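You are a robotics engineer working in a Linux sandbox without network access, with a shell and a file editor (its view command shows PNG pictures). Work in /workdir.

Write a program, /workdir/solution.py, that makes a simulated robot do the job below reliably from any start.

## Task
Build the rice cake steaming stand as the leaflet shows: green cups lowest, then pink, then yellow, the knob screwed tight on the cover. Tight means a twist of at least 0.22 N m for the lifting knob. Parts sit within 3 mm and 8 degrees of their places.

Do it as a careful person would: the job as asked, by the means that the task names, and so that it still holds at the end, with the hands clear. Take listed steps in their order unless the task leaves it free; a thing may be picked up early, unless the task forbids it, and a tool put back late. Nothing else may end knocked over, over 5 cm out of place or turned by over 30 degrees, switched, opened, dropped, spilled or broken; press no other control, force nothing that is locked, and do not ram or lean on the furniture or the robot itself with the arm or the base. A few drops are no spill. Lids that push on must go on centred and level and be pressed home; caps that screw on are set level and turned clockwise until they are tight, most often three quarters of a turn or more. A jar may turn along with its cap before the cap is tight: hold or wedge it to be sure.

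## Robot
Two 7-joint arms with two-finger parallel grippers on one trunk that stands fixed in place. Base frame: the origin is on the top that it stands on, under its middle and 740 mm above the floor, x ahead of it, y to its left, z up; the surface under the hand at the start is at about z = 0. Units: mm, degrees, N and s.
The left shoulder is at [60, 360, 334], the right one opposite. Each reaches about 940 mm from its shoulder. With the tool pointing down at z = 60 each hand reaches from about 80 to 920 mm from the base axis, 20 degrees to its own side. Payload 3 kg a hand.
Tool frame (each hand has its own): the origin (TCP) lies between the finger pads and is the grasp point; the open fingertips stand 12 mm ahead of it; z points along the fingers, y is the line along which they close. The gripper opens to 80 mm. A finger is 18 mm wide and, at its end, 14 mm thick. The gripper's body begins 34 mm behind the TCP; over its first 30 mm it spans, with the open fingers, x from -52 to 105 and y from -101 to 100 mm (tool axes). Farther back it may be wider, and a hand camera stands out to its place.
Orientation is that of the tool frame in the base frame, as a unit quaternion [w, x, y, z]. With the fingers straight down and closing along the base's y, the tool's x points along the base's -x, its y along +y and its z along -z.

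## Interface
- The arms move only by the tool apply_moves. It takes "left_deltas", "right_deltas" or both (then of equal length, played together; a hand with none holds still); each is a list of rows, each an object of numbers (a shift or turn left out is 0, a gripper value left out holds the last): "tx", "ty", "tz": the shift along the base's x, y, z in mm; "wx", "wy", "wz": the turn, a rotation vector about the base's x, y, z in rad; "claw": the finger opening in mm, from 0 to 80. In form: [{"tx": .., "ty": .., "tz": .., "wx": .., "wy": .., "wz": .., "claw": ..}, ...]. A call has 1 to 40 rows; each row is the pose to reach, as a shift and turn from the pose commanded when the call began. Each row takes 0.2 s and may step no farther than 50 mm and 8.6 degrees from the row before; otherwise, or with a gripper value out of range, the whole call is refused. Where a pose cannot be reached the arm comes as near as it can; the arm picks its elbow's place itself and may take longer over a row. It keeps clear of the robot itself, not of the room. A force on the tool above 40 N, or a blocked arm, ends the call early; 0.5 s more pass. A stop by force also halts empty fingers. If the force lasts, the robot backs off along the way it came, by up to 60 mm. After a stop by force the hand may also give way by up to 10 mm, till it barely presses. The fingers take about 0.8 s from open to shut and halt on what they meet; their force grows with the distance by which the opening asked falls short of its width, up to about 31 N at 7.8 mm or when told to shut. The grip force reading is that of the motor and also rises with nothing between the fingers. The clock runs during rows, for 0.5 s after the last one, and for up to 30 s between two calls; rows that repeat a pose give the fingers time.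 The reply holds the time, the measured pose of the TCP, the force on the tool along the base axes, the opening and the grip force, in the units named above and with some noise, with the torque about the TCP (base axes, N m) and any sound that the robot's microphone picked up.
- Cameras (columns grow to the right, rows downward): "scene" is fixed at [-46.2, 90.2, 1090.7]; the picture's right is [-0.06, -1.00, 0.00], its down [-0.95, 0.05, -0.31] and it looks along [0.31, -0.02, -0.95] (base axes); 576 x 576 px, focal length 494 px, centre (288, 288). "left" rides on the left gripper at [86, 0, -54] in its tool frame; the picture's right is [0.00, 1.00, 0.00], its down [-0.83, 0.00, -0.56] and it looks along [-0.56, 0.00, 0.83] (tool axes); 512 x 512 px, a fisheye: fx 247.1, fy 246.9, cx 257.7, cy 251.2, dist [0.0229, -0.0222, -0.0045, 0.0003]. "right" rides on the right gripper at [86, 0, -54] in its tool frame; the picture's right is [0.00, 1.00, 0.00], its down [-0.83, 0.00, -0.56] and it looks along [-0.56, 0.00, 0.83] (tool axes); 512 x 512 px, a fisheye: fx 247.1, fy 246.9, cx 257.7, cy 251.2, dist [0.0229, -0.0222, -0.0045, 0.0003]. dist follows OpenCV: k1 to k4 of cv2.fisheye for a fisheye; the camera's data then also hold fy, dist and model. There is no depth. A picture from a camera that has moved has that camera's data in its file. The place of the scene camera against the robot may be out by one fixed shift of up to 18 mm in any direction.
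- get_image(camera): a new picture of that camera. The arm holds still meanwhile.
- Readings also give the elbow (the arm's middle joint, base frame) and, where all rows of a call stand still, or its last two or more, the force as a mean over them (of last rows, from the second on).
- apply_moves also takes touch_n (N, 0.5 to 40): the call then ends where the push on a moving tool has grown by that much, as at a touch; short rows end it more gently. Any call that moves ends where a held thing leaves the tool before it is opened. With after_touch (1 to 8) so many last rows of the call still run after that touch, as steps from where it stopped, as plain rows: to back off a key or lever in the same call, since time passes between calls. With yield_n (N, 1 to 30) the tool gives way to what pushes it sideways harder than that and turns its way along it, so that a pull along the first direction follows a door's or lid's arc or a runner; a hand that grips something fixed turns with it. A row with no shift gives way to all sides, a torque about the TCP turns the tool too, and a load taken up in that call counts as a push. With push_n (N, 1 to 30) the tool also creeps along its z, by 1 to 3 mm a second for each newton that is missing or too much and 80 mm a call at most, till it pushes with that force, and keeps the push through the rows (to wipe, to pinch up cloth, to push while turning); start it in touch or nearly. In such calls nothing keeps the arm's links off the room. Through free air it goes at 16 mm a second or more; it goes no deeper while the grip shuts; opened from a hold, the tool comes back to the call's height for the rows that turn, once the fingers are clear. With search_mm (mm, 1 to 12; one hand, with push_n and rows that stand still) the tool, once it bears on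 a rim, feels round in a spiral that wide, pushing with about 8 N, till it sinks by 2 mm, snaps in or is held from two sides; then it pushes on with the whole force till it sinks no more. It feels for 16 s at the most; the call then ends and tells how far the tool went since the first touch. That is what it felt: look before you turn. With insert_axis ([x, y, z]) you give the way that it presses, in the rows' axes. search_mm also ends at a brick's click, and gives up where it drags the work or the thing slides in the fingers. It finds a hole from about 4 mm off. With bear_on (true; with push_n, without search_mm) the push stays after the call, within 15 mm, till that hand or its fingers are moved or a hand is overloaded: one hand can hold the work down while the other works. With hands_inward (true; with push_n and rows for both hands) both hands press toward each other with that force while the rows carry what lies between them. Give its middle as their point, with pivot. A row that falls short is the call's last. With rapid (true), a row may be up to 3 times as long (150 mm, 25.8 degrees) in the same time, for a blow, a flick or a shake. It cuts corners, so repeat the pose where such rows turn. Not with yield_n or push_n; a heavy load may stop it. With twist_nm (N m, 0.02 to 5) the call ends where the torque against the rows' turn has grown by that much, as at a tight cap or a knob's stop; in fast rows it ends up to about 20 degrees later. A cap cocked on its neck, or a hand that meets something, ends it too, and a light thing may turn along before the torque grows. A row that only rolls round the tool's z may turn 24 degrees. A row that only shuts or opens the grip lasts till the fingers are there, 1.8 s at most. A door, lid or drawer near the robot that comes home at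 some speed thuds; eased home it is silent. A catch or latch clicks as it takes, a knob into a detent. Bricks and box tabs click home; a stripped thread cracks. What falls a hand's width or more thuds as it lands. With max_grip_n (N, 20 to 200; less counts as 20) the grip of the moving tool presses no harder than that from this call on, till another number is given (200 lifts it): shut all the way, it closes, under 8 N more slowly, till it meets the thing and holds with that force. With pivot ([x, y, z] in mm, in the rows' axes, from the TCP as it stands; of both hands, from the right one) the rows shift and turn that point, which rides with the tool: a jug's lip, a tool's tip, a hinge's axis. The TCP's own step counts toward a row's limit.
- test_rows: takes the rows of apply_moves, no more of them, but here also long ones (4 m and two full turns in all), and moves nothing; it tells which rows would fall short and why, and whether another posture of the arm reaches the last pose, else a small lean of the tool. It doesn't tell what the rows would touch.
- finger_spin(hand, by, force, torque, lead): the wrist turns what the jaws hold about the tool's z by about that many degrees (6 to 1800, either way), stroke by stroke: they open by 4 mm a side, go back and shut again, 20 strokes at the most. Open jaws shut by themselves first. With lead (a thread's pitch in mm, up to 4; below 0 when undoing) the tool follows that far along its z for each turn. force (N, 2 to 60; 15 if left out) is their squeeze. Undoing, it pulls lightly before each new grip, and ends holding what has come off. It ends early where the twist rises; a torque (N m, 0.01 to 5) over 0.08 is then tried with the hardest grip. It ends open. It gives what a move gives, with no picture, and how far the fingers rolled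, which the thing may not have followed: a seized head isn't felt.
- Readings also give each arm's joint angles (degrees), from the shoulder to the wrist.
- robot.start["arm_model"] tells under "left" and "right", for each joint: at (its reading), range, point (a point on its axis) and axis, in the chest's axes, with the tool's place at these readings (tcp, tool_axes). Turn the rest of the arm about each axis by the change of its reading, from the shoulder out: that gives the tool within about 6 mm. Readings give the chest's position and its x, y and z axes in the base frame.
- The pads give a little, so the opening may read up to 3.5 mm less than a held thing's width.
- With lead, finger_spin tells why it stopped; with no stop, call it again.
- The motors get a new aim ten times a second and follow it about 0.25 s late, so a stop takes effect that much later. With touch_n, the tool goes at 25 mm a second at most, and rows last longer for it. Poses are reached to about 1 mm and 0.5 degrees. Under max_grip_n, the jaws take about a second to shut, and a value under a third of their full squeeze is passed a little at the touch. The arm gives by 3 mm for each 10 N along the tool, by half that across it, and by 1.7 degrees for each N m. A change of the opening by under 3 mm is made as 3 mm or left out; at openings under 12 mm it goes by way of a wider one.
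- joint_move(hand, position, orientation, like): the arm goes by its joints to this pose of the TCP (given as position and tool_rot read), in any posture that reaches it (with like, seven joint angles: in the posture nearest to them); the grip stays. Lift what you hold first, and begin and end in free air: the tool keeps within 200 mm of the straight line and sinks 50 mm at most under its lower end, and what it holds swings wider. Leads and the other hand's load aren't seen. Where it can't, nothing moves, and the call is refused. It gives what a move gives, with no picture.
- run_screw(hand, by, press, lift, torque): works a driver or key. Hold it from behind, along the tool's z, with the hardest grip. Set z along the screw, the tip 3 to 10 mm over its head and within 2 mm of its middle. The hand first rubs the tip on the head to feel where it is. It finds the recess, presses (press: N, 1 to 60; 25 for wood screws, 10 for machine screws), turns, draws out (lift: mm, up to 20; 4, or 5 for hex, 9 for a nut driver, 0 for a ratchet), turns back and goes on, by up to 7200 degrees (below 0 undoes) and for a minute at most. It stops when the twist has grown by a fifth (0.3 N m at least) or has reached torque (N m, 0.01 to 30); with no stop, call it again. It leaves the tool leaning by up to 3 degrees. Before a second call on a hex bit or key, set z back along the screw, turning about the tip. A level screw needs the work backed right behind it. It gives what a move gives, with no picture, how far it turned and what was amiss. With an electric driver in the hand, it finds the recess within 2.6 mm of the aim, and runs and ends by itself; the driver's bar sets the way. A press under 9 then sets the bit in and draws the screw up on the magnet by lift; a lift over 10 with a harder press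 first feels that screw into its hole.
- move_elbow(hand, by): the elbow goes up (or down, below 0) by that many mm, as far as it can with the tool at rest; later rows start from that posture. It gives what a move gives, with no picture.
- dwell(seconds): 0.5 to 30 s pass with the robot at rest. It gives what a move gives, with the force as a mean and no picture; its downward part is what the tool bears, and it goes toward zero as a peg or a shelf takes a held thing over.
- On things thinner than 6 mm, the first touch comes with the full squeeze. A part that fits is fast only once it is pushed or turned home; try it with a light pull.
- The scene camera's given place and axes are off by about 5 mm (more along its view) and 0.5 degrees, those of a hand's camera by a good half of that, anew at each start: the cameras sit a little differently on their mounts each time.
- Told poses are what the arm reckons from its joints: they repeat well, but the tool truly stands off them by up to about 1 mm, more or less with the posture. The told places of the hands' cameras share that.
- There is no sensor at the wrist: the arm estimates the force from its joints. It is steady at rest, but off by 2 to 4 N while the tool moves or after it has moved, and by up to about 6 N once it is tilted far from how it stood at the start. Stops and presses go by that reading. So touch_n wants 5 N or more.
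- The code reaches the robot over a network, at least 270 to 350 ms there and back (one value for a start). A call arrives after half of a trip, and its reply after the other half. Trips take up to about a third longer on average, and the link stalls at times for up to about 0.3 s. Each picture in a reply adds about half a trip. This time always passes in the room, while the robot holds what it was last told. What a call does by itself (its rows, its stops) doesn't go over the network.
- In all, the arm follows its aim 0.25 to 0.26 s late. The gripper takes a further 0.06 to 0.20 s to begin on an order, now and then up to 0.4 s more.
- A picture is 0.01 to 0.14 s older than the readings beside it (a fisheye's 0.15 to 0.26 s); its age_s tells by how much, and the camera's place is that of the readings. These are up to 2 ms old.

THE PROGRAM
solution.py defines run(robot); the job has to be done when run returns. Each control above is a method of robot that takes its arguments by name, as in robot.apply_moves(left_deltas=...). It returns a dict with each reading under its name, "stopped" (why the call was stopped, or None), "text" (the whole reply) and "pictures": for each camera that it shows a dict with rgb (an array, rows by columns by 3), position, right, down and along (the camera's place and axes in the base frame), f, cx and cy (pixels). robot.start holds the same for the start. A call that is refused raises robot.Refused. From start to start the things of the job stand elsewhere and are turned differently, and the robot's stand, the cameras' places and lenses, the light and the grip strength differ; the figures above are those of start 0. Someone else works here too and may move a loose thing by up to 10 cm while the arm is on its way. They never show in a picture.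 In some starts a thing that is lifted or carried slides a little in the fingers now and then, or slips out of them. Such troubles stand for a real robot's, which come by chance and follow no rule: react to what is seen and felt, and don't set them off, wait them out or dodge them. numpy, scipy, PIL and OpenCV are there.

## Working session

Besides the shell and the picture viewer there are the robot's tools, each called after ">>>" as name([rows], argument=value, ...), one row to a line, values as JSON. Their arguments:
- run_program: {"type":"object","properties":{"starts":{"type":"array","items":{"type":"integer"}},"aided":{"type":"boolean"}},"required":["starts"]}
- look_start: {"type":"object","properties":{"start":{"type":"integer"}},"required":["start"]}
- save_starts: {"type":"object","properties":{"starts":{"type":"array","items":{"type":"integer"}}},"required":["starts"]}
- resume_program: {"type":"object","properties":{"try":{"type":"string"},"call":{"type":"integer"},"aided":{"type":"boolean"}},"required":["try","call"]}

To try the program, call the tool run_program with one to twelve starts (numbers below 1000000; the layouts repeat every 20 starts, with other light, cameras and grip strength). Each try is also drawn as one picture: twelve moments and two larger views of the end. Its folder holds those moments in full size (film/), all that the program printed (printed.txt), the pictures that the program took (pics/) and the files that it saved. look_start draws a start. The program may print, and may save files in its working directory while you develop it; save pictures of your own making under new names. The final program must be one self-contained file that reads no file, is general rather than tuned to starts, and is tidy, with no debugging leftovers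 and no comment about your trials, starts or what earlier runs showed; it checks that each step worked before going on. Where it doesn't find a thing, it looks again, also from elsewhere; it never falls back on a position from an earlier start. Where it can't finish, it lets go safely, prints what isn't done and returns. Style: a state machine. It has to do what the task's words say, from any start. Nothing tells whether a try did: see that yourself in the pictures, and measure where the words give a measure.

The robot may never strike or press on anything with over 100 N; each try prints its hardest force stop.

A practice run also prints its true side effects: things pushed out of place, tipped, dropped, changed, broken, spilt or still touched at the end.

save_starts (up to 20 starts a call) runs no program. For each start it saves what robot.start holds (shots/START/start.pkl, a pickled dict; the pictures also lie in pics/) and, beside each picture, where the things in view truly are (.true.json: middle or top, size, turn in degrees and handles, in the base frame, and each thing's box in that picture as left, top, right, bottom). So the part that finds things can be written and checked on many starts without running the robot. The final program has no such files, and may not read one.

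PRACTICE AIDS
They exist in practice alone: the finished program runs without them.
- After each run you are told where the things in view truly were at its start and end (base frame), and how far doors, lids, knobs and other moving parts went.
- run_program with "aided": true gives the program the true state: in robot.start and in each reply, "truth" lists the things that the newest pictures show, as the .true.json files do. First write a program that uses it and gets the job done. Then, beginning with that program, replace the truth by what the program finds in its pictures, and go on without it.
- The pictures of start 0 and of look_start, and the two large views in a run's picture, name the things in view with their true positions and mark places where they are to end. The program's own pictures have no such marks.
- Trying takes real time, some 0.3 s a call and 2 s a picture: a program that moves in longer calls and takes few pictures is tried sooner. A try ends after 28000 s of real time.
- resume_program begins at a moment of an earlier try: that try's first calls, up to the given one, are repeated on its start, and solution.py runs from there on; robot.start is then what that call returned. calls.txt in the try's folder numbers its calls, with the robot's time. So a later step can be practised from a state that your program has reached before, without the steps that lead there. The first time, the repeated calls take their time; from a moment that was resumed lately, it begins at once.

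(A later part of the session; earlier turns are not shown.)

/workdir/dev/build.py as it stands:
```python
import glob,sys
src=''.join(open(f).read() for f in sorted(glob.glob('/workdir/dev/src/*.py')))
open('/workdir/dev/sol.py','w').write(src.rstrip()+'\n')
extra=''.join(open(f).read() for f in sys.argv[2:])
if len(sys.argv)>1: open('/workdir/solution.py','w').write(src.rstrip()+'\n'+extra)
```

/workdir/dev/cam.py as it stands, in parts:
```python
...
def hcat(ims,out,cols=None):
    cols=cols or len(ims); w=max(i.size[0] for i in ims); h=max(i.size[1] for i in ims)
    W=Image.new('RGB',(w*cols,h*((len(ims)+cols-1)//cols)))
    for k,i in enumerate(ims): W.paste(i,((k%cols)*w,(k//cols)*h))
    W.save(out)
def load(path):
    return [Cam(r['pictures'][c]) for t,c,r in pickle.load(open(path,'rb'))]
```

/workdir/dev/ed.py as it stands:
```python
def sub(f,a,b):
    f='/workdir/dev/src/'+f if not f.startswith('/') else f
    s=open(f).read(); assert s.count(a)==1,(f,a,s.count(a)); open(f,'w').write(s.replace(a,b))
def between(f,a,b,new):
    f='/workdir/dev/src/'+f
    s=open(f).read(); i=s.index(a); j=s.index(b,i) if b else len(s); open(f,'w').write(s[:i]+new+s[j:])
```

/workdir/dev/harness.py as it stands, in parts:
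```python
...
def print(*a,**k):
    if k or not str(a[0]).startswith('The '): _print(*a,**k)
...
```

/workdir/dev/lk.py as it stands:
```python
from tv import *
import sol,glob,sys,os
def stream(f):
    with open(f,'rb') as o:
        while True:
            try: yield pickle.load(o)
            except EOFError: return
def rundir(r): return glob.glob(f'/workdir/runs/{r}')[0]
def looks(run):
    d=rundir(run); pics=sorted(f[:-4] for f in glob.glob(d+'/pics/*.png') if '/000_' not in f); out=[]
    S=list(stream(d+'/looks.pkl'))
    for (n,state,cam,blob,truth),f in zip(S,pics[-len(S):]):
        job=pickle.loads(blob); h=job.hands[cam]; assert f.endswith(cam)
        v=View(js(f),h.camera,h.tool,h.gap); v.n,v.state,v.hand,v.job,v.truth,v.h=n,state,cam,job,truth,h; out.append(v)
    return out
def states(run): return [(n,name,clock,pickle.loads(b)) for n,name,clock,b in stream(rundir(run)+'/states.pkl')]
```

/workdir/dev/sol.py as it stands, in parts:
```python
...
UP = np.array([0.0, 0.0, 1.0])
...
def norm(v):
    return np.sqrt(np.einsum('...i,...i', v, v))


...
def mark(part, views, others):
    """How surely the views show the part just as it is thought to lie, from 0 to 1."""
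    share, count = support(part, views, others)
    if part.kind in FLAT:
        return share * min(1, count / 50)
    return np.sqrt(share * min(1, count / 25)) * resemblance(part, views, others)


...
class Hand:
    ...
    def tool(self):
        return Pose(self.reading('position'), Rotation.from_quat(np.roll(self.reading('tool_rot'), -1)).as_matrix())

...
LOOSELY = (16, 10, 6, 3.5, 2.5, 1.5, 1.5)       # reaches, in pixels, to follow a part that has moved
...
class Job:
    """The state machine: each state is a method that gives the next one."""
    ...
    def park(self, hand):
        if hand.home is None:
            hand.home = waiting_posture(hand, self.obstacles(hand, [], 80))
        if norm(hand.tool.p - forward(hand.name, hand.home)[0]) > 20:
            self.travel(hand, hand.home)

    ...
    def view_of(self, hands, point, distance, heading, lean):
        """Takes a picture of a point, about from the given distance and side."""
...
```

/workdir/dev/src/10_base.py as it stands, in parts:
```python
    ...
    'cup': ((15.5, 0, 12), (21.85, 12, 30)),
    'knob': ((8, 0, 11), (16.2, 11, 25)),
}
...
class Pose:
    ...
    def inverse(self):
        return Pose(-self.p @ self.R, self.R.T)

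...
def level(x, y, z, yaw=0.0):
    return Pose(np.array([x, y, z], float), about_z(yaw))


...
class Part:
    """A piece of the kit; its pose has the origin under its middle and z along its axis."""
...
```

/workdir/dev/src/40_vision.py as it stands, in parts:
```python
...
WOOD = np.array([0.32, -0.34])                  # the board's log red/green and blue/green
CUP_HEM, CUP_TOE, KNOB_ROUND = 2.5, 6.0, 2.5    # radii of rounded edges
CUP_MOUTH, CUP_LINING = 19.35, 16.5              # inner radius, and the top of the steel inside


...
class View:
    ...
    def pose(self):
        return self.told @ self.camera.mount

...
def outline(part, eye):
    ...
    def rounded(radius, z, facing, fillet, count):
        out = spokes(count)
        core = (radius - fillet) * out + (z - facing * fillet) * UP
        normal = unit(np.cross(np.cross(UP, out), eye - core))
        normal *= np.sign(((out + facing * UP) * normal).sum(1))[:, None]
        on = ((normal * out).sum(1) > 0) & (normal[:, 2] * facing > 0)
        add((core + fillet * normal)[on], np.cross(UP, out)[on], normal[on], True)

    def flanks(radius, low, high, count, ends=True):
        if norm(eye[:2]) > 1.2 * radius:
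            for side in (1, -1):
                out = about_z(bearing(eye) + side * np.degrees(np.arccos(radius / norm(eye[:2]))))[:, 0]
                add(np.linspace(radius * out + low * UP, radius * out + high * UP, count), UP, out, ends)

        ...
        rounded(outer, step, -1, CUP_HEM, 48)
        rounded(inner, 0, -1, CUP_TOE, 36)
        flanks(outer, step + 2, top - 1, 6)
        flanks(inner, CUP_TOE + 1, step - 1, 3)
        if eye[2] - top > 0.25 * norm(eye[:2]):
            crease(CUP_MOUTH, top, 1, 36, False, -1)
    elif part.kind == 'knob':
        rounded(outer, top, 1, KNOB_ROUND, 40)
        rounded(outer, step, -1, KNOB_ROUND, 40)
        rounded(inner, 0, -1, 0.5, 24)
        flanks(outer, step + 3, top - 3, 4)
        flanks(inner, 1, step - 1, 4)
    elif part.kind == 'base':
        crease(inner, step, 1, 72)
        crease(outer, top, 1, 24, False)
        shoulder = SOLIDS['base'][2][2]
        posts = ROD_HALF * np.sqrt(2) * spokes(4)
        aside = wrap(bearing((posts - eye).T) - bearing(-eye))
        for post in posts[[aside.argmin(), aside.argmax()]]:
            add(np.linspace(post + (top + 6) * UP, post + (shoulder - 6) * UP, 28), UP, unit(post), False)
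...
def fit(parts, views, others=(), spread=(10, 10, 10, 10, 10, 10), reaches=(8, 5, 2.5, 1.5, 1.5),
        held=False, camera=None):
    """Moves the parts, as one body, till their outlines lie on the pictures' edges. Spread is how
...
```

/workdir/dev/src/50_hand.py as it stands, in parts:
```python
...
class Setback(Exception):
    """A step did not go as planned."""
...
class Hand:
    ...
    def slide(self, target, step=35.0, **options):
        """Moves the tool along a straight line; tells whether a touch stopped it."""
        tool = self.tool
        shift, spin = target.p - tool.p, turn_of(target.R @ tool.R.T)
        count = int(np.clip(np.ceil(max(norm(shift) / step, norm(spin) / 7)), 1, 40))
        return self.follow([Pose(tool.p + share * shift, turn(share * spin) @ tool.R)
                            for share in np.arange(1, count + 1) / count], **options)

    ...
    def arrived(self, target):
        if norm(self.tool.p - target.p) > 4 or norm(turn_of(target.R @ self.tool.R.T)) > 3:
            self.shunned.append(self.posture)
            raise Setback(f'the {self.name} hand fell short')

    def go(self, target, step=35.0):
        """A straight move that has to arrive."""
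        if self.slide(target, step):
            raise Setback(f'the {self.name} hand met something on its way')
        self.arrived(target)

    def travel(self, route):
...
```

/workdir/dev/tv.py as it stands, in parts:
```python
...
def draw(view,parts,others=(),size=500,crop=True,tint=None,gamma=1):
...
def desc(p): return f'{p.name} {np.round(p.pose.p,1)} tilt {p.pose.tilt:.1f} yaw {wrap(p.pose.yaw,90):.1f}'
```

View /tmp/a.png

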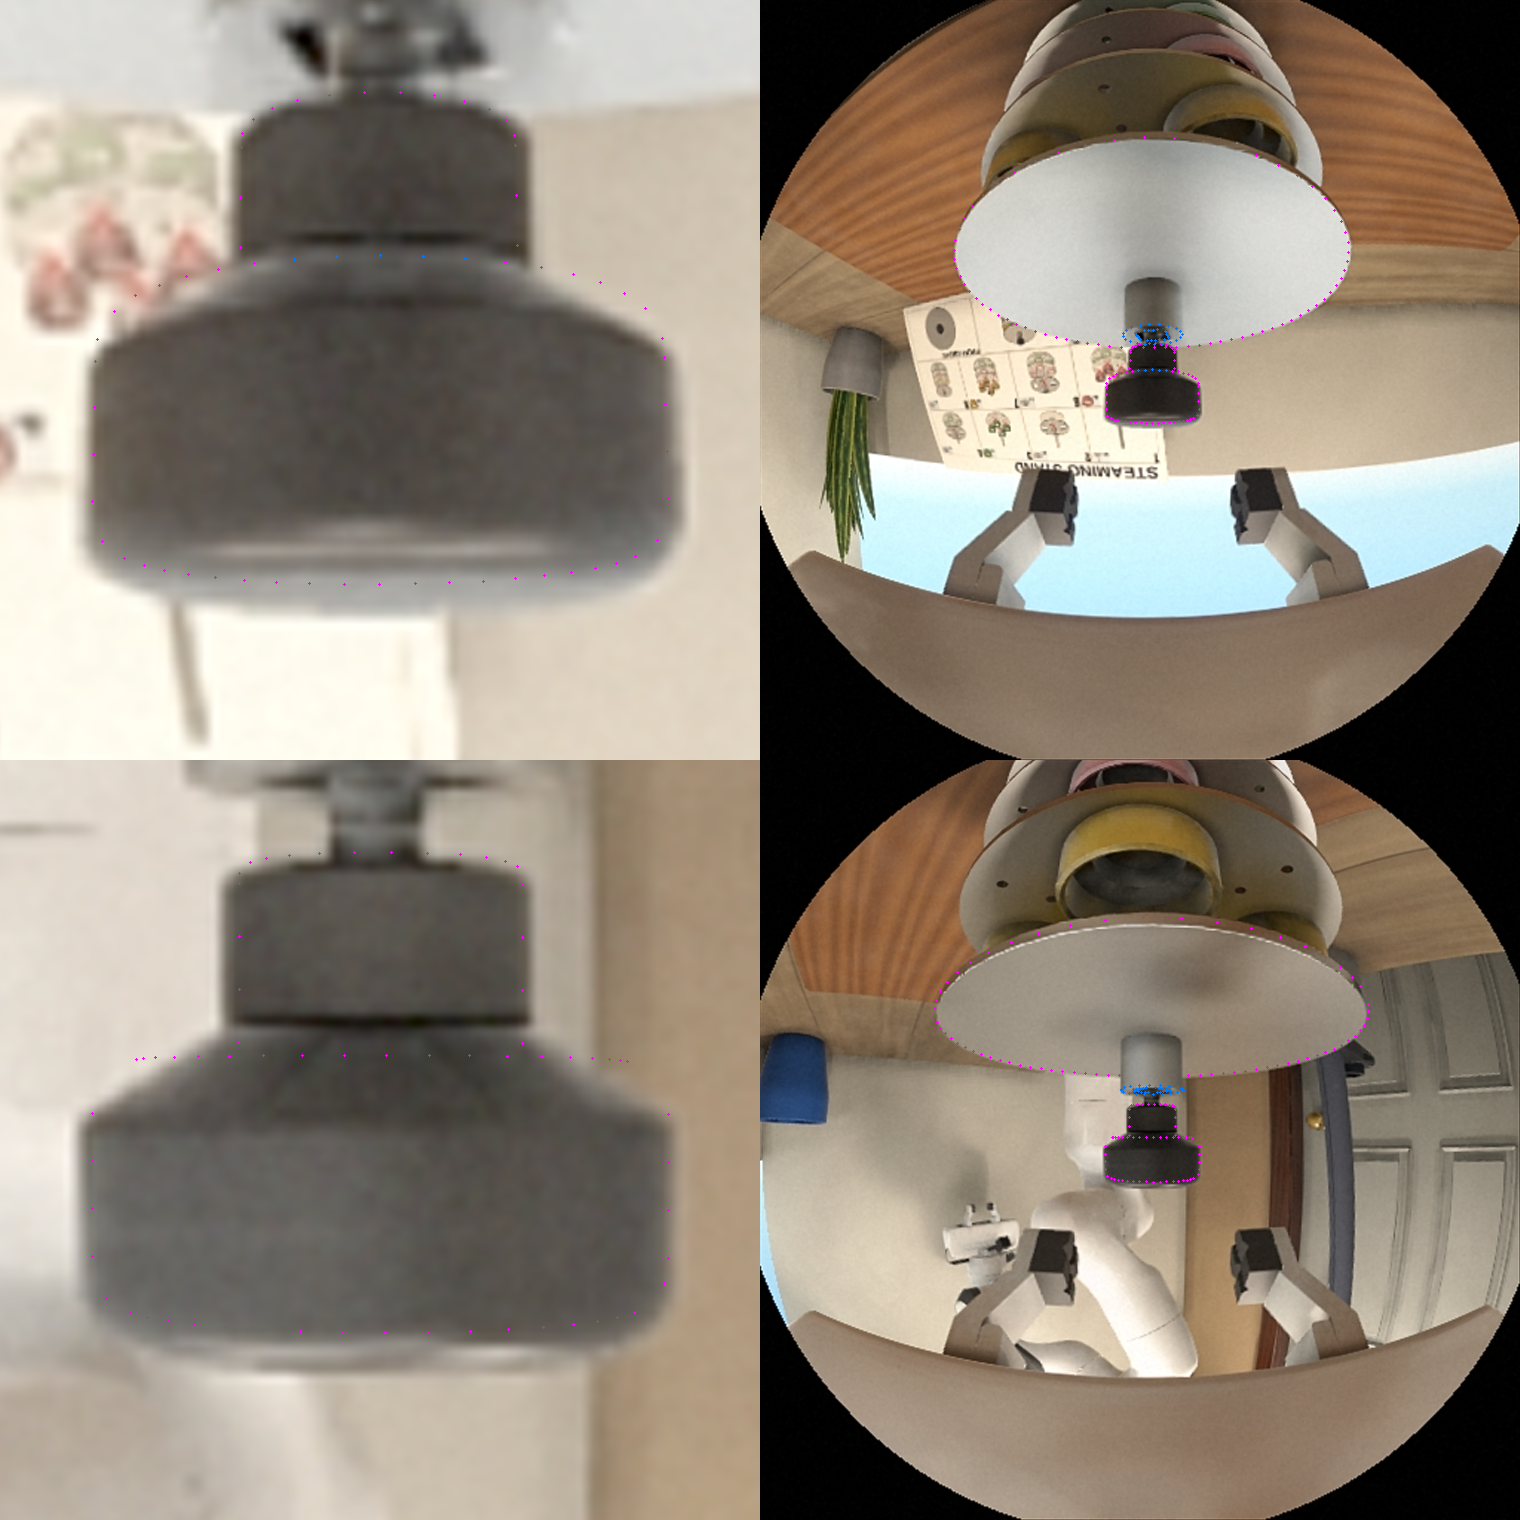

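```bash
cd /workdir/dev; python3 - <<'E'
from ed import *
sub('10_base.py',"'knob': ((8, 0, 11), (16.2, 11, 25)),","'knob': ((8.6, 0, 13.7), (16.5, 13.7, 26)),")
sub('40_vision.py',"""        rounded(outer, step, -1, KNOB_ROUND, 40)
        rounded(inner, 0, -1, 0.5, 24)
        flanks(outer, step + 3, top - 3, 4)
        flanks(inner, 1, step - 1, 4)""","""        rounded(outer, step, -1, 0.5, 40)
        rounded(inner, 0, -1, 0.5, 24)
        flanks(outer, step + 1, top - KNOB_ROUND, 4)
        flanks(inner, 1, KNOB_NECK, 4)""")
sub('40_vision.py',"""CUP_MOUTH, CUP_LINING = 19.35, 16.5              # inner radius, and the top of the steel inside""",
"""CUP_MOUTH, CUP_LINING = 19.35, 16.5             # inner radius, and the top of the steel inside
KNOB_NECK = 8.0                                 # above which the knob widens""")
E
python3 build.py; cat > /tmp/k2.py <<'E'
import sys; sys.path.insert(0,'/workdir/dev')
from lk import *
ims=[]
for run in ('018_start19','019_start19','020_start19'):
    L=looks(run)
    for rd in (2,2.5,3,3.5):
        sol.KNOB_ROUND=rd; o=[]
        v=[v for v in L if v.state=='carry'][0]; job=v.job; h=v.h
        part=h.carried
        fit([part],[v],(),(5,1,5,1,8,8),LOOSELY,held=True); o+=[desc(replace(part,pose=v.tool.inverse()@part.pose)),round(mark(part,[v],()),2)]
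        if rd==2.5: ims+=[draw(v,[part],size=400,gamma=.6)]
        k=Part('knob',level(475.7,-35,14)); fit([k],L[:3],(),(5,5,5,.1,.1,.1),LOOSELY); o+=[np.round(k.pose.p,1),round(mark(k,L[:3],()),2)]
        k=Part('knob',level(475.7,-35,14)); fit([k],L[2:3],(),(5,5,.1,.1,.1,.1),LOOSELY); o+=[np.round(k.pose.p,1)]
        if rd==2.5: ims+=[draw(L[2],[k],size=400,gamma=.6)]
        v=[v for v in L if v.state=='release'][0]
        k=Part('knob',level(305.3,-49.8,196)); fit([k],[v],v.job.parts,(2,2,5,4,4,5),LOOSELY[2:]); o+=[np.round(k.pose.p,1),round(mark(k,[v],v.job.parts),2)]
        if rd==2.5: ims+=[draw(v,[k],size=400,gamma=.6)]
        print(rd,np.round(h.load.pose.p,1),*o)
hcat(ims,'/tmp/a.png',3)
E
python3 /tmp/k2.py
```

```text
2 [ 0.1 -0.  21. ] knob [ 0.3 -0.2 21.2] tilt 179.0 yaw 41.3 0.89 [475.2 -35.9  14.3] 0.81 [475.4 -35.7  14. ] [304.3 -49.7 196. ] 0.84
2.5 [ 0.1 -0.  21. ] knob [ 0.7 -0.1 20.8] tilt 178.9 yaw -44.8 0.86 [475.1 -36.   14.6] 0.8 [475.5 -35.7  14. ] [304.1 -49.5 196.5] 0.83
3 [ 0.1 -0.  21. ] knob [ 1.1 -0.2 20.4] tilt 178.7 yaw -41.6 0.85 [475.  -36.   14.9] 0.8 [475.6 -35.6  14. ] [303.8 -49.3 197. ] 0.82
3.5 [ 0.1 -0.  21. ] knob [ 1.5 -0.2 20. ] tilt 178.7 yaw -39.2 0.85 [474.9 -36.1  15.3] 0.79 [475.7 -35.6  14. ] [303.6 -49.2 197.5] 0.82
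2 [-0.1 -0.  20.5] knob [ 0.1  0.1 20.6] tilt 179.5 yaw 37.9 0.88 [475.  -35.9  14.4] 0.79 [475.1 -35.7  14. ] [304.7 -50.1 194.1] 0.06
2.5 [-0.1 -0.  20.5] knob [ 0.5  0.1 20.2] tilt 179.5 yaw 42.3 0.88 [475.  -35.9  14.7] 0.78 [475.1 -35.6  14. ] [304.7 -51.  193.9] 0.07
3 [-0.1 -0.  20.5] knob [ 0.9  0.1 19.8] tilt 179.4 yaw -43.7 0.87 [474.9 -36.   14.9] 0.78 [475.2 -35.5  14. ] [304.6 -51.1 194.2] 0.06
3.5 [-0.1 -0.  20.5] knob [ 1.3  0.1 19.3] tilt 179.3 yaw -39.0 0.84 [474.8 -36.   15.3] 0.78 [475.3 -35.4  14. ] [304.3 -50.8 194.7] 0.07
2 [-0. -0. 20.] knob [ 0.8  0.  19.9] tilt 179.4 yaw 32.4 0.89 [475.1 -35.9  14.4] 0.8 [475.3 -35.6  14. ] [304.6 -49.4 196.1] 0.87
2.5 [-0. -0. 20.] knob [ 1.2  0.  19.5] tilt 179.3 yaw 34.9 0.88 [475.  -35.9  14.7] 0.8 [475.3 -35.5  14. ] [304.4 -49.2 196.6] 0.86
3 [-0. -0. 20.] knob [ 1.5  0.  19.1] tilt 179.2 yaw 38.4 0.86 [475.  -35.9  15. ] 0.79 [475.4 -35.4  14. ] [304.2 -49.1 197. ] 0.85
3.5 [-0. -0. 20.] knob [ 1.9 -0.  18.7] tilt 179.1 yaw 40.1 0.85 [474.9 -35.9  15.3] 0.79 [475.5 -35.3  14. ] [304.2 -49.  197.3] 0.84
```

View /tmp/a.png

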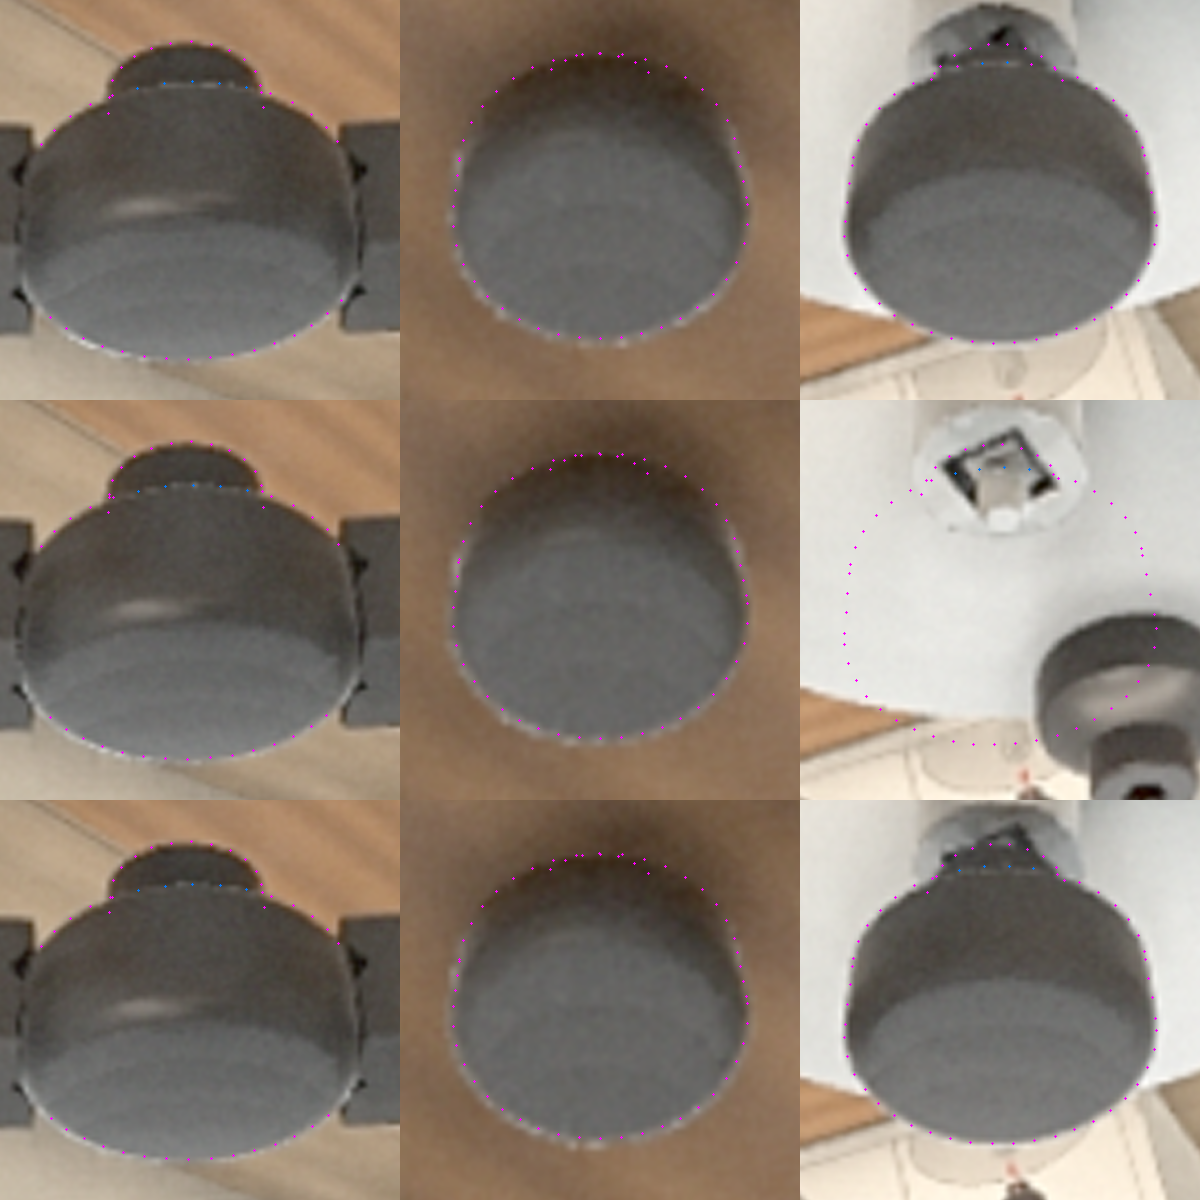

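```bash
cd /workdir; ls runs | tail -40 | tr '\n' ' '; for r in runs/01[0-7]_start*; do echo $r; grep -h "^    load" $r/log.txt | awk '{ $1=""; print }' | sed 's/ rod.*//' | grep -v "XXX" | tr '\n' ';' | sed 's/green cup\|pink cup\|yellow cup/c/g; s/ y-\?[0-9.]*;/;/g; s/, /,/g' | cut -c1-700; echo; done
```

```text
007_start0 008_start0 008_start1 008_start2 008_start3 008_start4 008_start5 008_start6 008_start7 008_start8 008_start9 009_start10 009_start11 009_start12 009_start13 009_start14 009_start15 009_start16 009_start17 009_start18 009_start19 010_start0 010_start19 010_start2 011_start0 011_start19 011_start2 012_start2 013_start14 013_start15 013_start19 013_start2 013_start3 014_start19 015_start19 016_start19 017_start19 018_start19 019_start19 020_start19 runs/010_start0

runs/010_start19

runs/010_start2

runs/011_start0
 tier [-0.7,0.2,35.7] t179.5; c [10.4,-0.2,25.8] t158.8; c [11.1,-0.3,25.3] t159.4; c [11.1,-0.0,24.6] t158.7; c [10.4,0.0,25.4] t157.9; c [10.3,0.3,24.9] t158.1; tier [0.5,-0.3,36.2] t179.6; c [10.1,1.0,28.3] t159.3; c [10.8,-0.1,25.9] t158.6; c [7.8,-0.0,27.5] t158.2; c [9.4,0.5,26.4] t157.7; c [11.0,0.5,24.5] t158.4; tier [0.1,0.5,35.9] t179.8; c [10.0,-0.2,26.6] t157.8; c [9.3,-0.2,26.8] t157.1; c [10.6,0.0,25.4] t157.7; c [8.3,0.3,27.0] t157.1; c [8.4,0.3,27.2] t157.2; c [8.5,0.2,26.6] t156.9; c [8.1,0.2,27.0] t157.2; c [8.7,0.4,26.9] t157.2; c [8.7,0.5,27.1] t157.3; c [8.2,0.3,27.3] t157.2; c [7.8,0.5,27.7] t159.3; c [3.3,-0.0,-11.6] t13.4; c [0.6,-0.0,-11.9] t0.7; c [1.1,-0.0,-12.1] t

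runs/011_start19
 tier [0.1,-0.0,36.2] t179.9; tier [0.1,-0.0,36.2] t179.9; tier [0.1,-0.0,36.2] t179.9; tier [0.1,-0.0,36.2] t179.9; tier [0.1,-0.0,36.2] t179.9; tier [1.0,-0.6,35.9] t179.7; c [10.1,-0.3,25.2] t158.2; c [9.8,-0.1,26.4] t157.6; c [10.6,-0.5,25.1] t158.8; c [9.7,0.1,24.6] t158.8; c [11.5,0.2,24.6] t158.3; tier [0.3,-0.0,36.0] t179.8; tier [0.3,-0.0,36.0] t179.8; tier [1.4,0.8,36.1] t179.5; c [10.1,-0.3,24.0] t159.0; c [9.9,-0.2,25.6] t159.0; c [10.3,-0.7,26.3] t159.3; c [9.8,-0.1,24.9] t159.2; tier [-0.4,0.4,36.0] t179.6; c [8.3,0.0,26.6] t157.4; c [8.0,0.0,27.5] t157.6; c [9.1,-0.5,25.7] t157.2; c [9.0,-0.7,25.7] t157.1; c [8.6,-0.8,26.3] t157.5; c [8.5,-0.7,26.2] t157.6;

runs/011_start2
 tier [0.0,0.9,36.0] t179.7; c [9.7,-0.2,24.5] t158.8; c [10.2,-0.6,25.2] t158.9; c [6.7,-0.2,26.3] t161.4; c [10.1,-0.3,24.1] t162.0;

runs/012_start2

runs/013_start14
 tier [-0.7,0.0,35.9] t179.6; c [11.2,-0.0,25.5] t157.8; c [12.1,-0.4,30.1] t156.1; c [10.5,-0.3,25.8] t161.3; c [11.1,0.5,24.8] t158.1; tier [-0.5,0.2,35.8] t179.9; c [11.2,0.2,25.9] t157.8; c [10.8,-0.1,25.6] t158.8; c [11.7,-0.7,25.9] t157.7; c [10.3,0.6,24.9] t161.5; c [23.6,-0.0,12.6] t102.7; c [7.6,-0.2,24.9] t157.2; c [8.9,-0.9,25.0] t156.8; c [10.5,-1.2,22.7] t156.4; c [10.7,-1.1,23.0] t156.4; c [11.0,-1.4,21.8] t155.2; c [11.0,-1.4,21.8] t155.2; c [10.8,0.3,24.8] t157.8;

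runs/013_start15
 tier [0.4,0.2,35.6] t179.6; c [11.7,-0.3,24.1] t157.6; c [12.3,0.2,25.7] t158.2; c [10.1,-0.2,26.2] t156.7; c [2.4,-0.0,24.4] t174.0; c [25.5,-0.0,10.5] t95.7; c [10.6,-0.5,26.4] t156.0; tier [0.0,1.6,36.3] t179.6; c [11.4,0.4,25.3] t157.7; c [11.7,0.7,24.8] t157.3; c [11.2,0.1,25.9] t157.6; c [11.9,0.1,23.5] t158.0; c [9.7,0.1,27.3] t161.8; tier [-12.5,0.0,33.8] t160.0; tier [1.2,1.2,37.1] t179.6; tier [1.7,1.4,37.4] t179.8; tier [1.7,1.4,37.5] t179.9; c [11.4,0.1,26.3] t156.1; c [10.9,-0.1,26.2] t156.3; c [9.7,-0.2,27.5] t156.8; c [12.3,-0.6,25.7] t156.1; cover [-1.1,1.2,17.0] t179.8; cover [0.4,1.4,16.8] t179.7; cover [0.4,1.3,17.6] t179.4; cover [0.5,1.5,17.2] t179.5; cover [0.9,1.3,16.

runs/013_start19
 tier [0.7,0.5,35.9] t179.6; tier [0.9,0.3,35.4] t179.5; c [11.9,-0.1,23.9] t157.2; c [11.8,-0.3,23.8] t157.9; c [11.2,-0.9,24.8] t158.4; c [12.9,-0.3,24.4] t157.7; tier [-1.2,0.6,34.9] t179.7; c [10.5,0.1,26.1] t156.5; c [12.1,-0.0,24.1] t157.9; c [11.5,-0.1,24.8] t159.3; c [9.2,-0.7,27.5] t162.2; tier [0.8,1.0,35.4] t179.2; c [10.8,0.2,25.9] t156.8; c [11.7,-0.4,26.4] t156.3; c [11.0,0.4,26.3] t156.7; c [10.8,-0.1,26.2] t156.5; cover [-0.2,0.5,18.2] t179.9; cover [-0.2,0.5,18.6] t179.9; cover [-0.4,0.4,18.7] t179.9; cover [-0.3,0.5,18.5] t179.7; cover [0.1,0.3,18.9] t178.7; cover [0.3,0.5,18.2] t177.8;

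runs/013_start2
 tier [-1.0,1.0,36.2] t179.7; c [13.2,-0.2,26.7] t157.5; c [11.4,-0.2,25.4] t156.8; c [9.8,-0.8,24.6] t162.2; c [12.7,-1.4,23.8] t155.6; tier [-0.4,0.3,36.4] t179.8; c [11.0,-0.3,25.1] t157.8; c [11.6,-0.1,24.1] t157.5; c [12.3,0.2,23.8] t157.0; c [11.9,-0.5,22.7] t157.6; tier [6.8,-0.2,34.0] t170.1; tier [6.7,-0.1,34.9] t170.2; tier [7.0,-0.5,34.7] t170.1; tier [6.8,-0.2,34.2] t170.2; tier [6.5,-0.1,34.3] t170.3; tier [6.3,-0.2,33.9] t170.4; tier [6.0,-0.7,34.4] t170.5; tier [6.5,-0.5,34.4] t170.6; tier [6.5,-0.6,34.2] t170.8; tier [6.1,-0.1,34.3] t170.8;

runs/013_start3
 tier [-0.1,-0.8,35.7] t179.9; c [10.6,0.0,25.0] t158.1; c [12.1,-0.2,24.9] t156.5; c [9.0,-0.1,26.8] t156.8; c [14.1,-0.2,22.1] t154.2; c [11.0,-0.4,25.2] t158.3; tier [-0.7,0.6,36.9] t179.8; tier [-0.3,0.2,36.4] t179.9; c [12.5,-0.1,24.5] t157.8; c [11.5,0.2,25.4] t157.7; c [14.4,0.1,22.9] t153.5; c [11.0,-0.2,25.5] t159.1;

runs/014_start19

runs/015_start19

runs/016_start19

runs/017_start19
grep: runs/012_start2/log.txt: No such file or directory
grep: runs/014_start19/log.txt: No such file or directory
grep: runs/015_start19/log.txt: No such file or directory
grep: runs/016_start19/log.txt: No such file or directory
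```

```bash
cd /workdir/dev; python3 - <<'E'
from ed import *
sub('40_vision.py',"CUP_HEM, CUP_TOE, KNOB_ROUND = 2.5, 6.0, 2.5","CUP_HEM, CUP_TOE, KNOB_ROUND = 2.5, 6.0, 2.0")
sub('50_hand.py','''        """A straight move that has to arrive."""
        if self.slide(target, step):
            raise Setback(f'the {self.name} hand met something on its way')
        self.arrived(target)
''','''        """A straight move that has to arrive; after pressing, the arm takes two goes at it."""
        for _ in range(2):
            if self.slide(target, step):
                raise Setback(f'the {self.name} hand met something on its way')
            if norm(self.tool.p - target.p) < 2.5:
                break
        self.arrived(target)
''')
E
cat > exp2.py <<'E'

def _side(self):
    k=self.stack[-1]
    for hd in (0,70): self.view_of([self.hand],k.pose.p+8*UP,125,hd,54)
_ti=Job.tighten
def _tighten(self):
    r=_ti(self)
    if r is None:
        self.hand.go(self.hand.tool+40*UP)
        _side(self); self.park(self.hand); return None
    return r
Job.tighten=_tighten
E
python3 build.py x harness.py exp2.py
```

```text
(no output)
```

>>> resume_program(try="013_start19", call=402)

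```text
start 19: the program ran to its end; ended at 1012 s after 114 calls; force stops 0; side effects: none; picture: runs/021_start19/film.png
truly, at the start (base frame, mm): steaming tier middle [255.0, 378.0, 35.0], turned -122.0 degrees; green cake cup middle [433.0, -127.0, 29.0], turned -173.0 degrees; green cake cup middle [231.0, -178.0, 29.0], turned -15.0 degrees; green cake cup middle [497.0, -356.0, 29.0], turned 75.0 degrees; green cake cup middle [285.0, -419.0, 29.0], turned -90.0 degrees; steaming tier middle [507.0, 328.0, 36.0], turned -152.0 degrees; pink cake cup middle [400.0, -191.0, 29.0], turned 173.0 degrees; pink cake cup middle [200.0, -467.0, 16.0], turned 179.0 degrees; pink cake cup middle [425.0, -493.0, 15.0], turned 146.0 degrees; pink cake cup middle [361.0, -270.0, 29.0], turned 129.0 degrees; steaming tier middle [205.0, 158.0, 35.0], turned -108.0 degrees; yellow cake cup middle [248.0, -351.0, 29.0], turned -131.0 degrees; yellow cake cup middle [455.0, -419.0, 29.0], turned -90.0 degrees; yellow cake cup middle [357.0, -413.0, 29.0], turned 58.0 degrees; yellow cake cup middle [432.0, -324.0, 29.0], turned 17.0 degrees; drip cover middle [514.0, 101.0, 25.0], turned 89.0 degrees
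truly, at the end (base frame, mm): steaming tier middle [305.0, -50.0, 146.0], turned -87.0 degrees; green cake cup middle [342.0, -80.0, 42.0], turned -143.0 degrees; green cake cup middle [276.0, -87.0, 42.0], turned 47.0 degrees; steaming tier middle [305.0, -50.0, 102.0], turned -175.0 degrees; pink cake cup middle [274.0, -85.0, 86.0], turned 75.0 degrees; pink cake cup middle [342.0, -80.0, 86.0], turned 90.0 degrees; steaming tier middle [305.0, -50.0, 58.0], turned -173.0 degrees; yellow cake cup middle [340.0, -81.0, 130.0], turned 127.0 degrees; yellow cake cup middle [273.0, -85.0, 130.0], turned -75.0 degrees; drip cover middle [305.0, -50.0, 179.0], turned 94.0 degrees; lifting knob middle [305.0, -50.0, 203.0], turned 140.0 degrees
calls 520 clock 1012.3 real 725 cpu 5 step 18
```

```bash
cd /workdir/dev; W=330 ./lg 021_start19 24 140 | grep -v "claw\|joint" | sed -E 's/\[[-0-9]+(,[-0-9]+){6}\]//' | cut -c1-260
```

```text
423 look right
    load knob [0.5,0.0,21.2] t179.6 y34.0 rod base [305.6,-49.4,14.0] t0.0 y1.0 top cover [305.5,-49.7,167.8] t0.1 y0.5
--- screw @423 step 17
424 758s apply r {'tx': -59.03,'ty': -69.9,'tz': -1.21,'wx': -0.01,'wz': 0.01} -> [306.4,-49.3,234.3]  g 32.2 F [-0.1,-1.4,0.1] T -0.07
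425 763s apply r {'wz': 2.8} -> [306.1,-49.1,233.9]  g 32.2 F [-0.6,0.6,0.5] T -0.04
426 764s apply r {'tx': -1.09,'ty': -0.61,'tz': -5.21} -> [306.0,-50.4,229.1]  g 32.2 F [-0.2,-1.6,-1.0] T -0.12
427 765s apply r {'tx': -0.99,'ty': 0.69,'tz': -7.41,'wx': -0.01} -> [304.6,-49.4,222.0]  g 32.2 F [0.1,-2.5,1.6] T -0.19
428 767s apply r {'tx': 0.41,'ty': -0.31,'tz': -8.31,'wx': 0.01} -> [305.0,-50.0,217.3]  g 32.3 F [-1.1,-4.3,0.6] T 0.08 stopped in row 7 (right hand): the force on the tool changed by as much as was asked; the commanded pose now lies on the row's line,as far 
429 776s apply r {'wz': -4.19} -> [305.7,-49.9,216.4]  g 32.2 F [-1.5,-4.2,5.2] T -0.18
--- release @429 step 17
431 779s apply r {'ty': 0.1,'tz': 25.1} -> [305.8,-49.3,239.1]  g 48.2 F [1.0,-1.6,1.2] T -0.16
432 look right
    mark[find_placed] 0.86 knob [304.4,-49.4,196.0] t0.2 y-0.0
    knob [304.4,-49.4,195.5] t0.0 y-0.0
--- choose @432 step 18
--- straddle @432 step 18
435 look right
436 784s apply r {'tx': -79.68,'ty': 44.14,'tz': 6.11} -> [304.9,-49.7,240.6]  g 48.2 F [0.9,-2.2,0.0] T -0.19
--- tighten @436 step 18
437 787s apply r {'wx': -0.02,'wz': 4.17} -> [304.7,-49.3,240.4]  g 48.2 F [1.6,-0.4,1.3] T -0.14
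438 788s apply r {'tx': 0.62,'ty': -0.26,'tz': -23.89,'wx': -0.01,'wy': 0.01} -> [306.0,-49.6,217.0]  g 48.2 F [0.0,-1.4,1.1] T 0.02
440 799s apply r {'wx': 0.01,'wy': -0.01,'wz': -4.19} -> [305.2,-49.2,215.8]  g 32.3 F [-5.8,-6.5,16.0] T -0.04
441 801s dwell r {'seconds': 1} -> [305.3,-49.2,215.8]  g 32.3 F [-5.9,-5.7,16.2] T -0.07
443 804s dwell r {'seconds': 1} -> [305.0,-49.3,215.8]  g 48.2 F [0.2,-1.9,0.9] T -0.1
--- tighten @443 step 18
444 807s apply r {'wx': -0.03,'wy': 0.03,'wz': 4.21} -> [306.0,-49.7,209.5]  g 48.2 F [0.5,-1.3,0.6] T -0.11
445 808s apply r {'tx': -0.68,'ty': 0.14,'tz': 6.37,'wx': 0.01,'wy': 0.01} -> [305.1,-49.5,215.4]  g 48.2 F [-1.6,-2.8,-0.1] T -0.34
447 818s apply r {'wx': 0.01,'wy': -0.01,'wz': -4.19} -> [305.4,-49.0,214.9]  g 32.2 F [0.7,-1.7,0.5] T -0.11 stopped in row 18 (right hand): the torque grew by the amount asked; the commanded pose is now the measured one
448 819s dwell r {'seconds': 1} -> [305.4,-49.0,214.9]  g 32.2 F [0.7,-1.8,0.3] T -0.1
450 823s dwell r {'seconds': 1} -> [305.4,-49.0,214.9]  g 48.2 F [1.1,-1.7,0.0] T -0.13
--- tighten @450 step 18
451 824s apply r {'wx': -0.01,'wz': 1.84} -> [305.2,-48.8,214.8]  g 48.2 F [0.2,-2.1,-0.2] T -0.13
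452 825s apply r {'tx': 0.12,'ty': -0.76,'tz': 0.81,'wx': -0.01,'wy': 0.01} -> [305.7,-50.2,215.9]  g 48.2 F [0.5,-2.3,-0.2] T -0.32
454 841s apply r {'wy': -0.01,'wz': -4.19} -> [305.9,-49.5,214.3]  g 32.2 F [-5.2,-4.9,21.1] T -0.02
455 843s dwell r {'seconds': 1} -> [305.9,-49.4,214.3]  g 32.2 F [-5.3,-4.8,21.2] T -0.03
457 846s dwell r {'seconds': 1} -> [305.8,-49.5,214.3]  g 48.2 F [-0.8,-1.8,1.4] T -0.04
--- tighten @457 step 18
458 849s apply r {'wx': -0.03,'wz': 4.07} -> [305.4,-49.9,206.5]  g 48.2 F [-0.1,-1.6,1.1] T -0.12
459 850s apply r {'tx': -0.08,'ty': 0.34,'tz': 8.47,'wx': -0.01,'wy': 0.01} -> [305.5,-49.5,215.6]  g 48.2 F [0.9,-3.2,0.2] T -0.23
461 864s apply r {'wx': 0.01,'wy': -0.01,'wz': -4.19} -> [306.1,-49.4,213.7]  g 32.2 F [-3.7,-4.1,16.9] T -0.29
462 866s dwell r {'seconds': 1} -> [306.1,-49.4,213.7]  g 32.2 F [-3.5,-4.1,16.8] T -0.3
464 870s dwell r {'seconds': 1} -> [306.1,-49.5,213.7]  g 48.2 F [0.2,-2.1,-0.2] T -0.29
--- tighten @464 step 18
465 873s apply r {'wy': -0.01,'wz': 4.16} -> [305.4,-49.2,207.1]  g 48.2 F [0.9,-2.8,-0.2] T -0.09
466 874s apply r {'tx': -0.08,'ty': -0.36,'tz': 7.23} -> [305.5,-50.4,214.1]  g 48.2 F [0.0,-2.1,-0.7] T -0.02
468 884s apply r {'wx': 0.01,'wy': -0.01,'wz': -4.19} -> [306.5,-49.7,213.0]  g 32.2 F [-1.1,-6.3,17.1] T 0.01
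469 886s dwell r {'seconds': 1} -> [306.5,-49.7,213.0]  g 32.2 F [-1.1,-5.9,16.9] T -0.02
471 890s dwell r {'seconds': 1} -> [306.5,-49.7,213.0]  g 48.2 F [0.1,-3.0,-0.8] T -0.02
--- tighten @471 step 18
472 893s apply r {'wx': -0.02,'wy': 0.02,'wz': 4.18} -> [304.7,-50.3,205.1]  g 48.2 F [0.3,-2.1,1.7] T -0.05
473 894s apply r {'tx': 0.62,'ty': 0.74,'tz': 8.6,'wy': 0.01} -> [306.2,-49.3,214.3]  g 48.2 F [-1.2,-3.0,0.9] T -0.16
475 905s apply r {'wx': -0.02,'wy': -0.01,'wz': -4.19} -> [305.9,-48.9,212.5]  g 32.3 F [-5.9,-4.0,18.4] T -0.05
476 906s dwell r {'seconds': 1} -> [305.9,-48.9,212.5]  g 32.3 F [-5.8,-3.8,18.0] T -0.08
478 910s dwell r {'seconds': 1} -> [305.8,-48.9,212.4]  g 48.2 F [-0.2,-2.1,1.1] T 0.02
--- tighten @478 step 18
479 913s apply r {'wx': 0.01,'wy': 0.01,'wz': 4.18} -> [305.9,-49.7,204.9]  g 48.2 F [-0.7,-3.6,0.4] T -0.09
480 914s apply r {'tx': -0.58,'ty': 0.14,'tz': 8.16} -> [305.0,-49.5,214.0]  g 48.2 F [-1.1,-3.1,1.1] T -0.27
482 928s apply r {'wy': 0.02,'wz': -4.19} -> [306.9,-49.3,211.8]  g 32.2 F [1.7,-7.5,16.3] T -0.15
483 930s dwell r {'seconds': 1} -> [306.9,-49.3,211.8]  g 32.2 F [1.6,-7.4,16.3] T -0.16
485 934s dwell r {'seconds': 1} -> [306.9,-49.5,211.8]  g 48.2 F [-0.3,-0.9,-1.6] T -0.16
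--- tighten @485 step 18
486 937s apply r {'wx': -0.04,'wy': -0.02,'wz': 4.17} -> [304.7,-49.6,204.1]  g 48.2 F [-0.8,-2.7,1.4] T -0.05
487 938s apply r {'tx': 0.62,'ty': 0.04,'tz': 8.32,'wx': -0.01,'wy': 0.02} -> [305.0,-49.6,213.4]  g 48.2 F [0.0,-0.8,0.9] T -0.09
489 948s apply r {'wx': -0.01,'wy': -0.01,'wz': -4.19} -> [306.8,-49.2,212.4]  g 32.5 F [0.2,-6.3,17.2] T -0.16
490 950s dwell r {'seconds': 1} -> [306.8,-49.2,212.4]  g 32.5 F [-0.2,-6.6,17.7] T -0.19
492 953s dwell r {'seconds': 1} -> [306.8,-49.2,212.4]  g 48.5 F [0.5,-2.5,0.2] T -0.17
--- tighten @492 step 18
493 957s apply r {'wz': 4.19} -> [305.3,-49.5,205.8]  g 48.5 F [0.9,-1.7,-1.1] T -0.17
494 958s apply r {'tx': 0.02,'ty': -0.06,'tz': 5.99,'wy': -0.01} -> [305.4,-49.5,211.8]  g 48.5 F [0.8,-3.6,-0.5] T -0.05
496 967s apply r {'wx': 0.02,'wy': 0.01,'wz': -4.19} -> [306.2,-48.9,210.3]  g 32.2 F [-0.2,-3.3,2.1] T -0.23 stopped in row 28 (right hand): the torque grew by the amount asked; the commanded pose is now the measured one
497 968s dwell r {'seconds': 1} -> [306.2,-48.9,210.3]  g 32.2 F [-0.3,-4.0,1.1] T -0.2
499 971s dwell r {'seconds': 1} -> [306.3,-48.6,210.5]  g 48.2 F [2.1,-0.9,0.0] T -0.15
--- tighten @499 step 18
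500 974s apply r {'wx': -0.03,'wy': -0.03,'wz': 2.86} -> [305.9,-48.5,210.4]  g 48.2 F [-0.4,-1.9,-0.3] T -0.18
501 975s apply r {'tx': -0.58,'ty': -1.06,'tz': 0.96,'wx': -0.01,'wy': 0.01} -> [305.6,-49.7,211.8]  g 48.2 F [-0.5,-1.9,0.6] T -0.09
503 978s apply r {'wy': -0.02,'wz': -4.19} -> [307.2,-49.8,209.8]  g 32.3 F [0.0,-2.8,0.2] T -0.19 stopped in row 4 (right hand): the torque grew by the amount asked; the commanded pose is now the measured one
504 980s dwell r {'seconds': 1} -> [307.2,-49.8,209.8]  g 32.3 F [0.4,-2.9,-0.5] T -0.05
506 983s dwell r {'seconds': 1} -> [307.5,-49.4,209.9]  g 48.2 F [0.8,-2.5,-0.6] T -0.06
507 984s apply r {'tz': 40.0} -> [306.9,-49.3,249.8]  g 48.2 F [0.6,-1.8,-0.7] T -0.15
512 look right
518 look right
```

```bash
cd /workdir/dev; tail -26 ../runs/021_start19/calls.txt | cut -c1-150; W=330 ./lg 021_start19 115 160 | sed -E 's/\[[-0-9]+(,[-0-9]+){6}\]//' | cut -c1-120 | head -14; cat > /tmp/k4.py <<'E'
import sys; sys.path.insert(0,'/workdir/dev')
from lk import *
ims=[]
L=looks('021_start19')
for v in L[-2:]:
        k=Part('knob',level(305.3,-49.8,190)); c=v.job.stack[-2]
        fit([k],[v],(),(1,1,5,.5,.5,.1),LOOSELY[2:]); print(desc(k),mark(k,[v],v.job.stack[:-1]))
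        ims+=[draw(v,[k],size=500,gamma=.6),draw(v,[k,c],size=500,crop=False)]
hcat(ims,'/tmp/a.png',4)
E
python3 /tmp/k4.py
```

```text
491 959.4 s apply_moves
492 966.6 s apply_moves
493 968.4 s dwell
494 969.6 s apply_moves
495 971.4 s dwell
496 973.8 s apply_moves
497 974.9 s apply_moves
498 976.3 s apply_moves
499 978.2 s apply_moves
500 980.0 s dwell
501 981.3 s apply_moves
502 983.1 s dwell
503 984.3 s apply_moves
504 987.2 s joint_move
505 989.6 s joint_move
506 992.1 s joint_move
507 994.6 s joint_move
508 994.9 s get_image
509 998.0 s joint_move
510 1000.2 s joint_move
511 1002.5 s joint_move
512 1004.5 s joint_move
513 1006.5 s joint_move
514 1006.8 s get_image
515 1009.6 s joint_move
516 1012.3 s joint_move
496 967s apply r {'wx': 0.02,'wy': 0.01,'wz': -4.19} -> [306.2,-48.9,210.3]  g 32.2 F [-0.2,-3.3,2.1] T -0.23 stopped in
497 968s dwell r {'seconds': 1} -> [306.2,-48.9,210.3]  g 32.2 F [-0.3,-4.0,1.1] T -0.2
498 970s apply r {'claw': 48.0} -> [306.3,-48.6,210.4]  g 48.2 F [2.1,-0.9,0.0] T -0.15
499 971s dwell r {'seconds': 1} -> [306.3,-48.6,210.5]  g 48.2 F [2.1,-0.9,0.0] T -0.15
--- tighten @499 step 18
500 974s apply r {'wx': -0.03,'wy': -0.03,'wz': 2.86} -> [305.9,-48.5,210.4]  g 48.2 F [-0.4,-1.9,-0.3] T -0.18
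501 975s apply r {'tx': -0.58,'ty': -1.06,'tz': 0.96,'wx': -0.01,'wy': 0.01} -> [305.6,-49.7,211.8]  g 48.2 F [-0.5,-1.9
502 976s apply r {'claw': 0.0} -> [305.7,-49.4,211.6]  g 32.4 F [-0.5,-1.3,0.7] T -0.07
503 978s apply r {'wy': -0.02,'wz': -4.19} -> [307.2,-49.8,209.8]  g 32.3 F [0.0,-2.8,0.2] T -0.19 stopped in row 4 (rig
504 980s dwell r {'seconds': 1} -> [307.2,-49.8,209.8]  g 32.3 F [0.4,-2.9,-0.5] T -0.05
505 981s apply r {'claw': 48.0} -> [307.6,-49.4,209.9]  g 48.2 F [0.8,-2.6,-0.6] T -0.05
506 983s dwell r {'seconds': 1} -> [307.5,-49.4,209.9]  g 48.2 F [0.8,-2.5,-0.6] T -0.06
507 984s apply r {'tz': 40.0} -> [306.9,-49.3,249.8]  g 48.2 F [0.6,-1.8,-0.7] T -0.15
508 987s joint r  -> [300.6,-46.0,258.1] [43,-22,13,155,-8,45,-81] g 48.2 F [-0.9,-3.9,0.1] T -0.05
knob [305.1 -49.8 189.1] tilt 0.1 yaw 0.0 0.824974919736575
knob [305.6 -50.  190.1] tilt 0.0 yaw 0.0 0.7967423701392112
```

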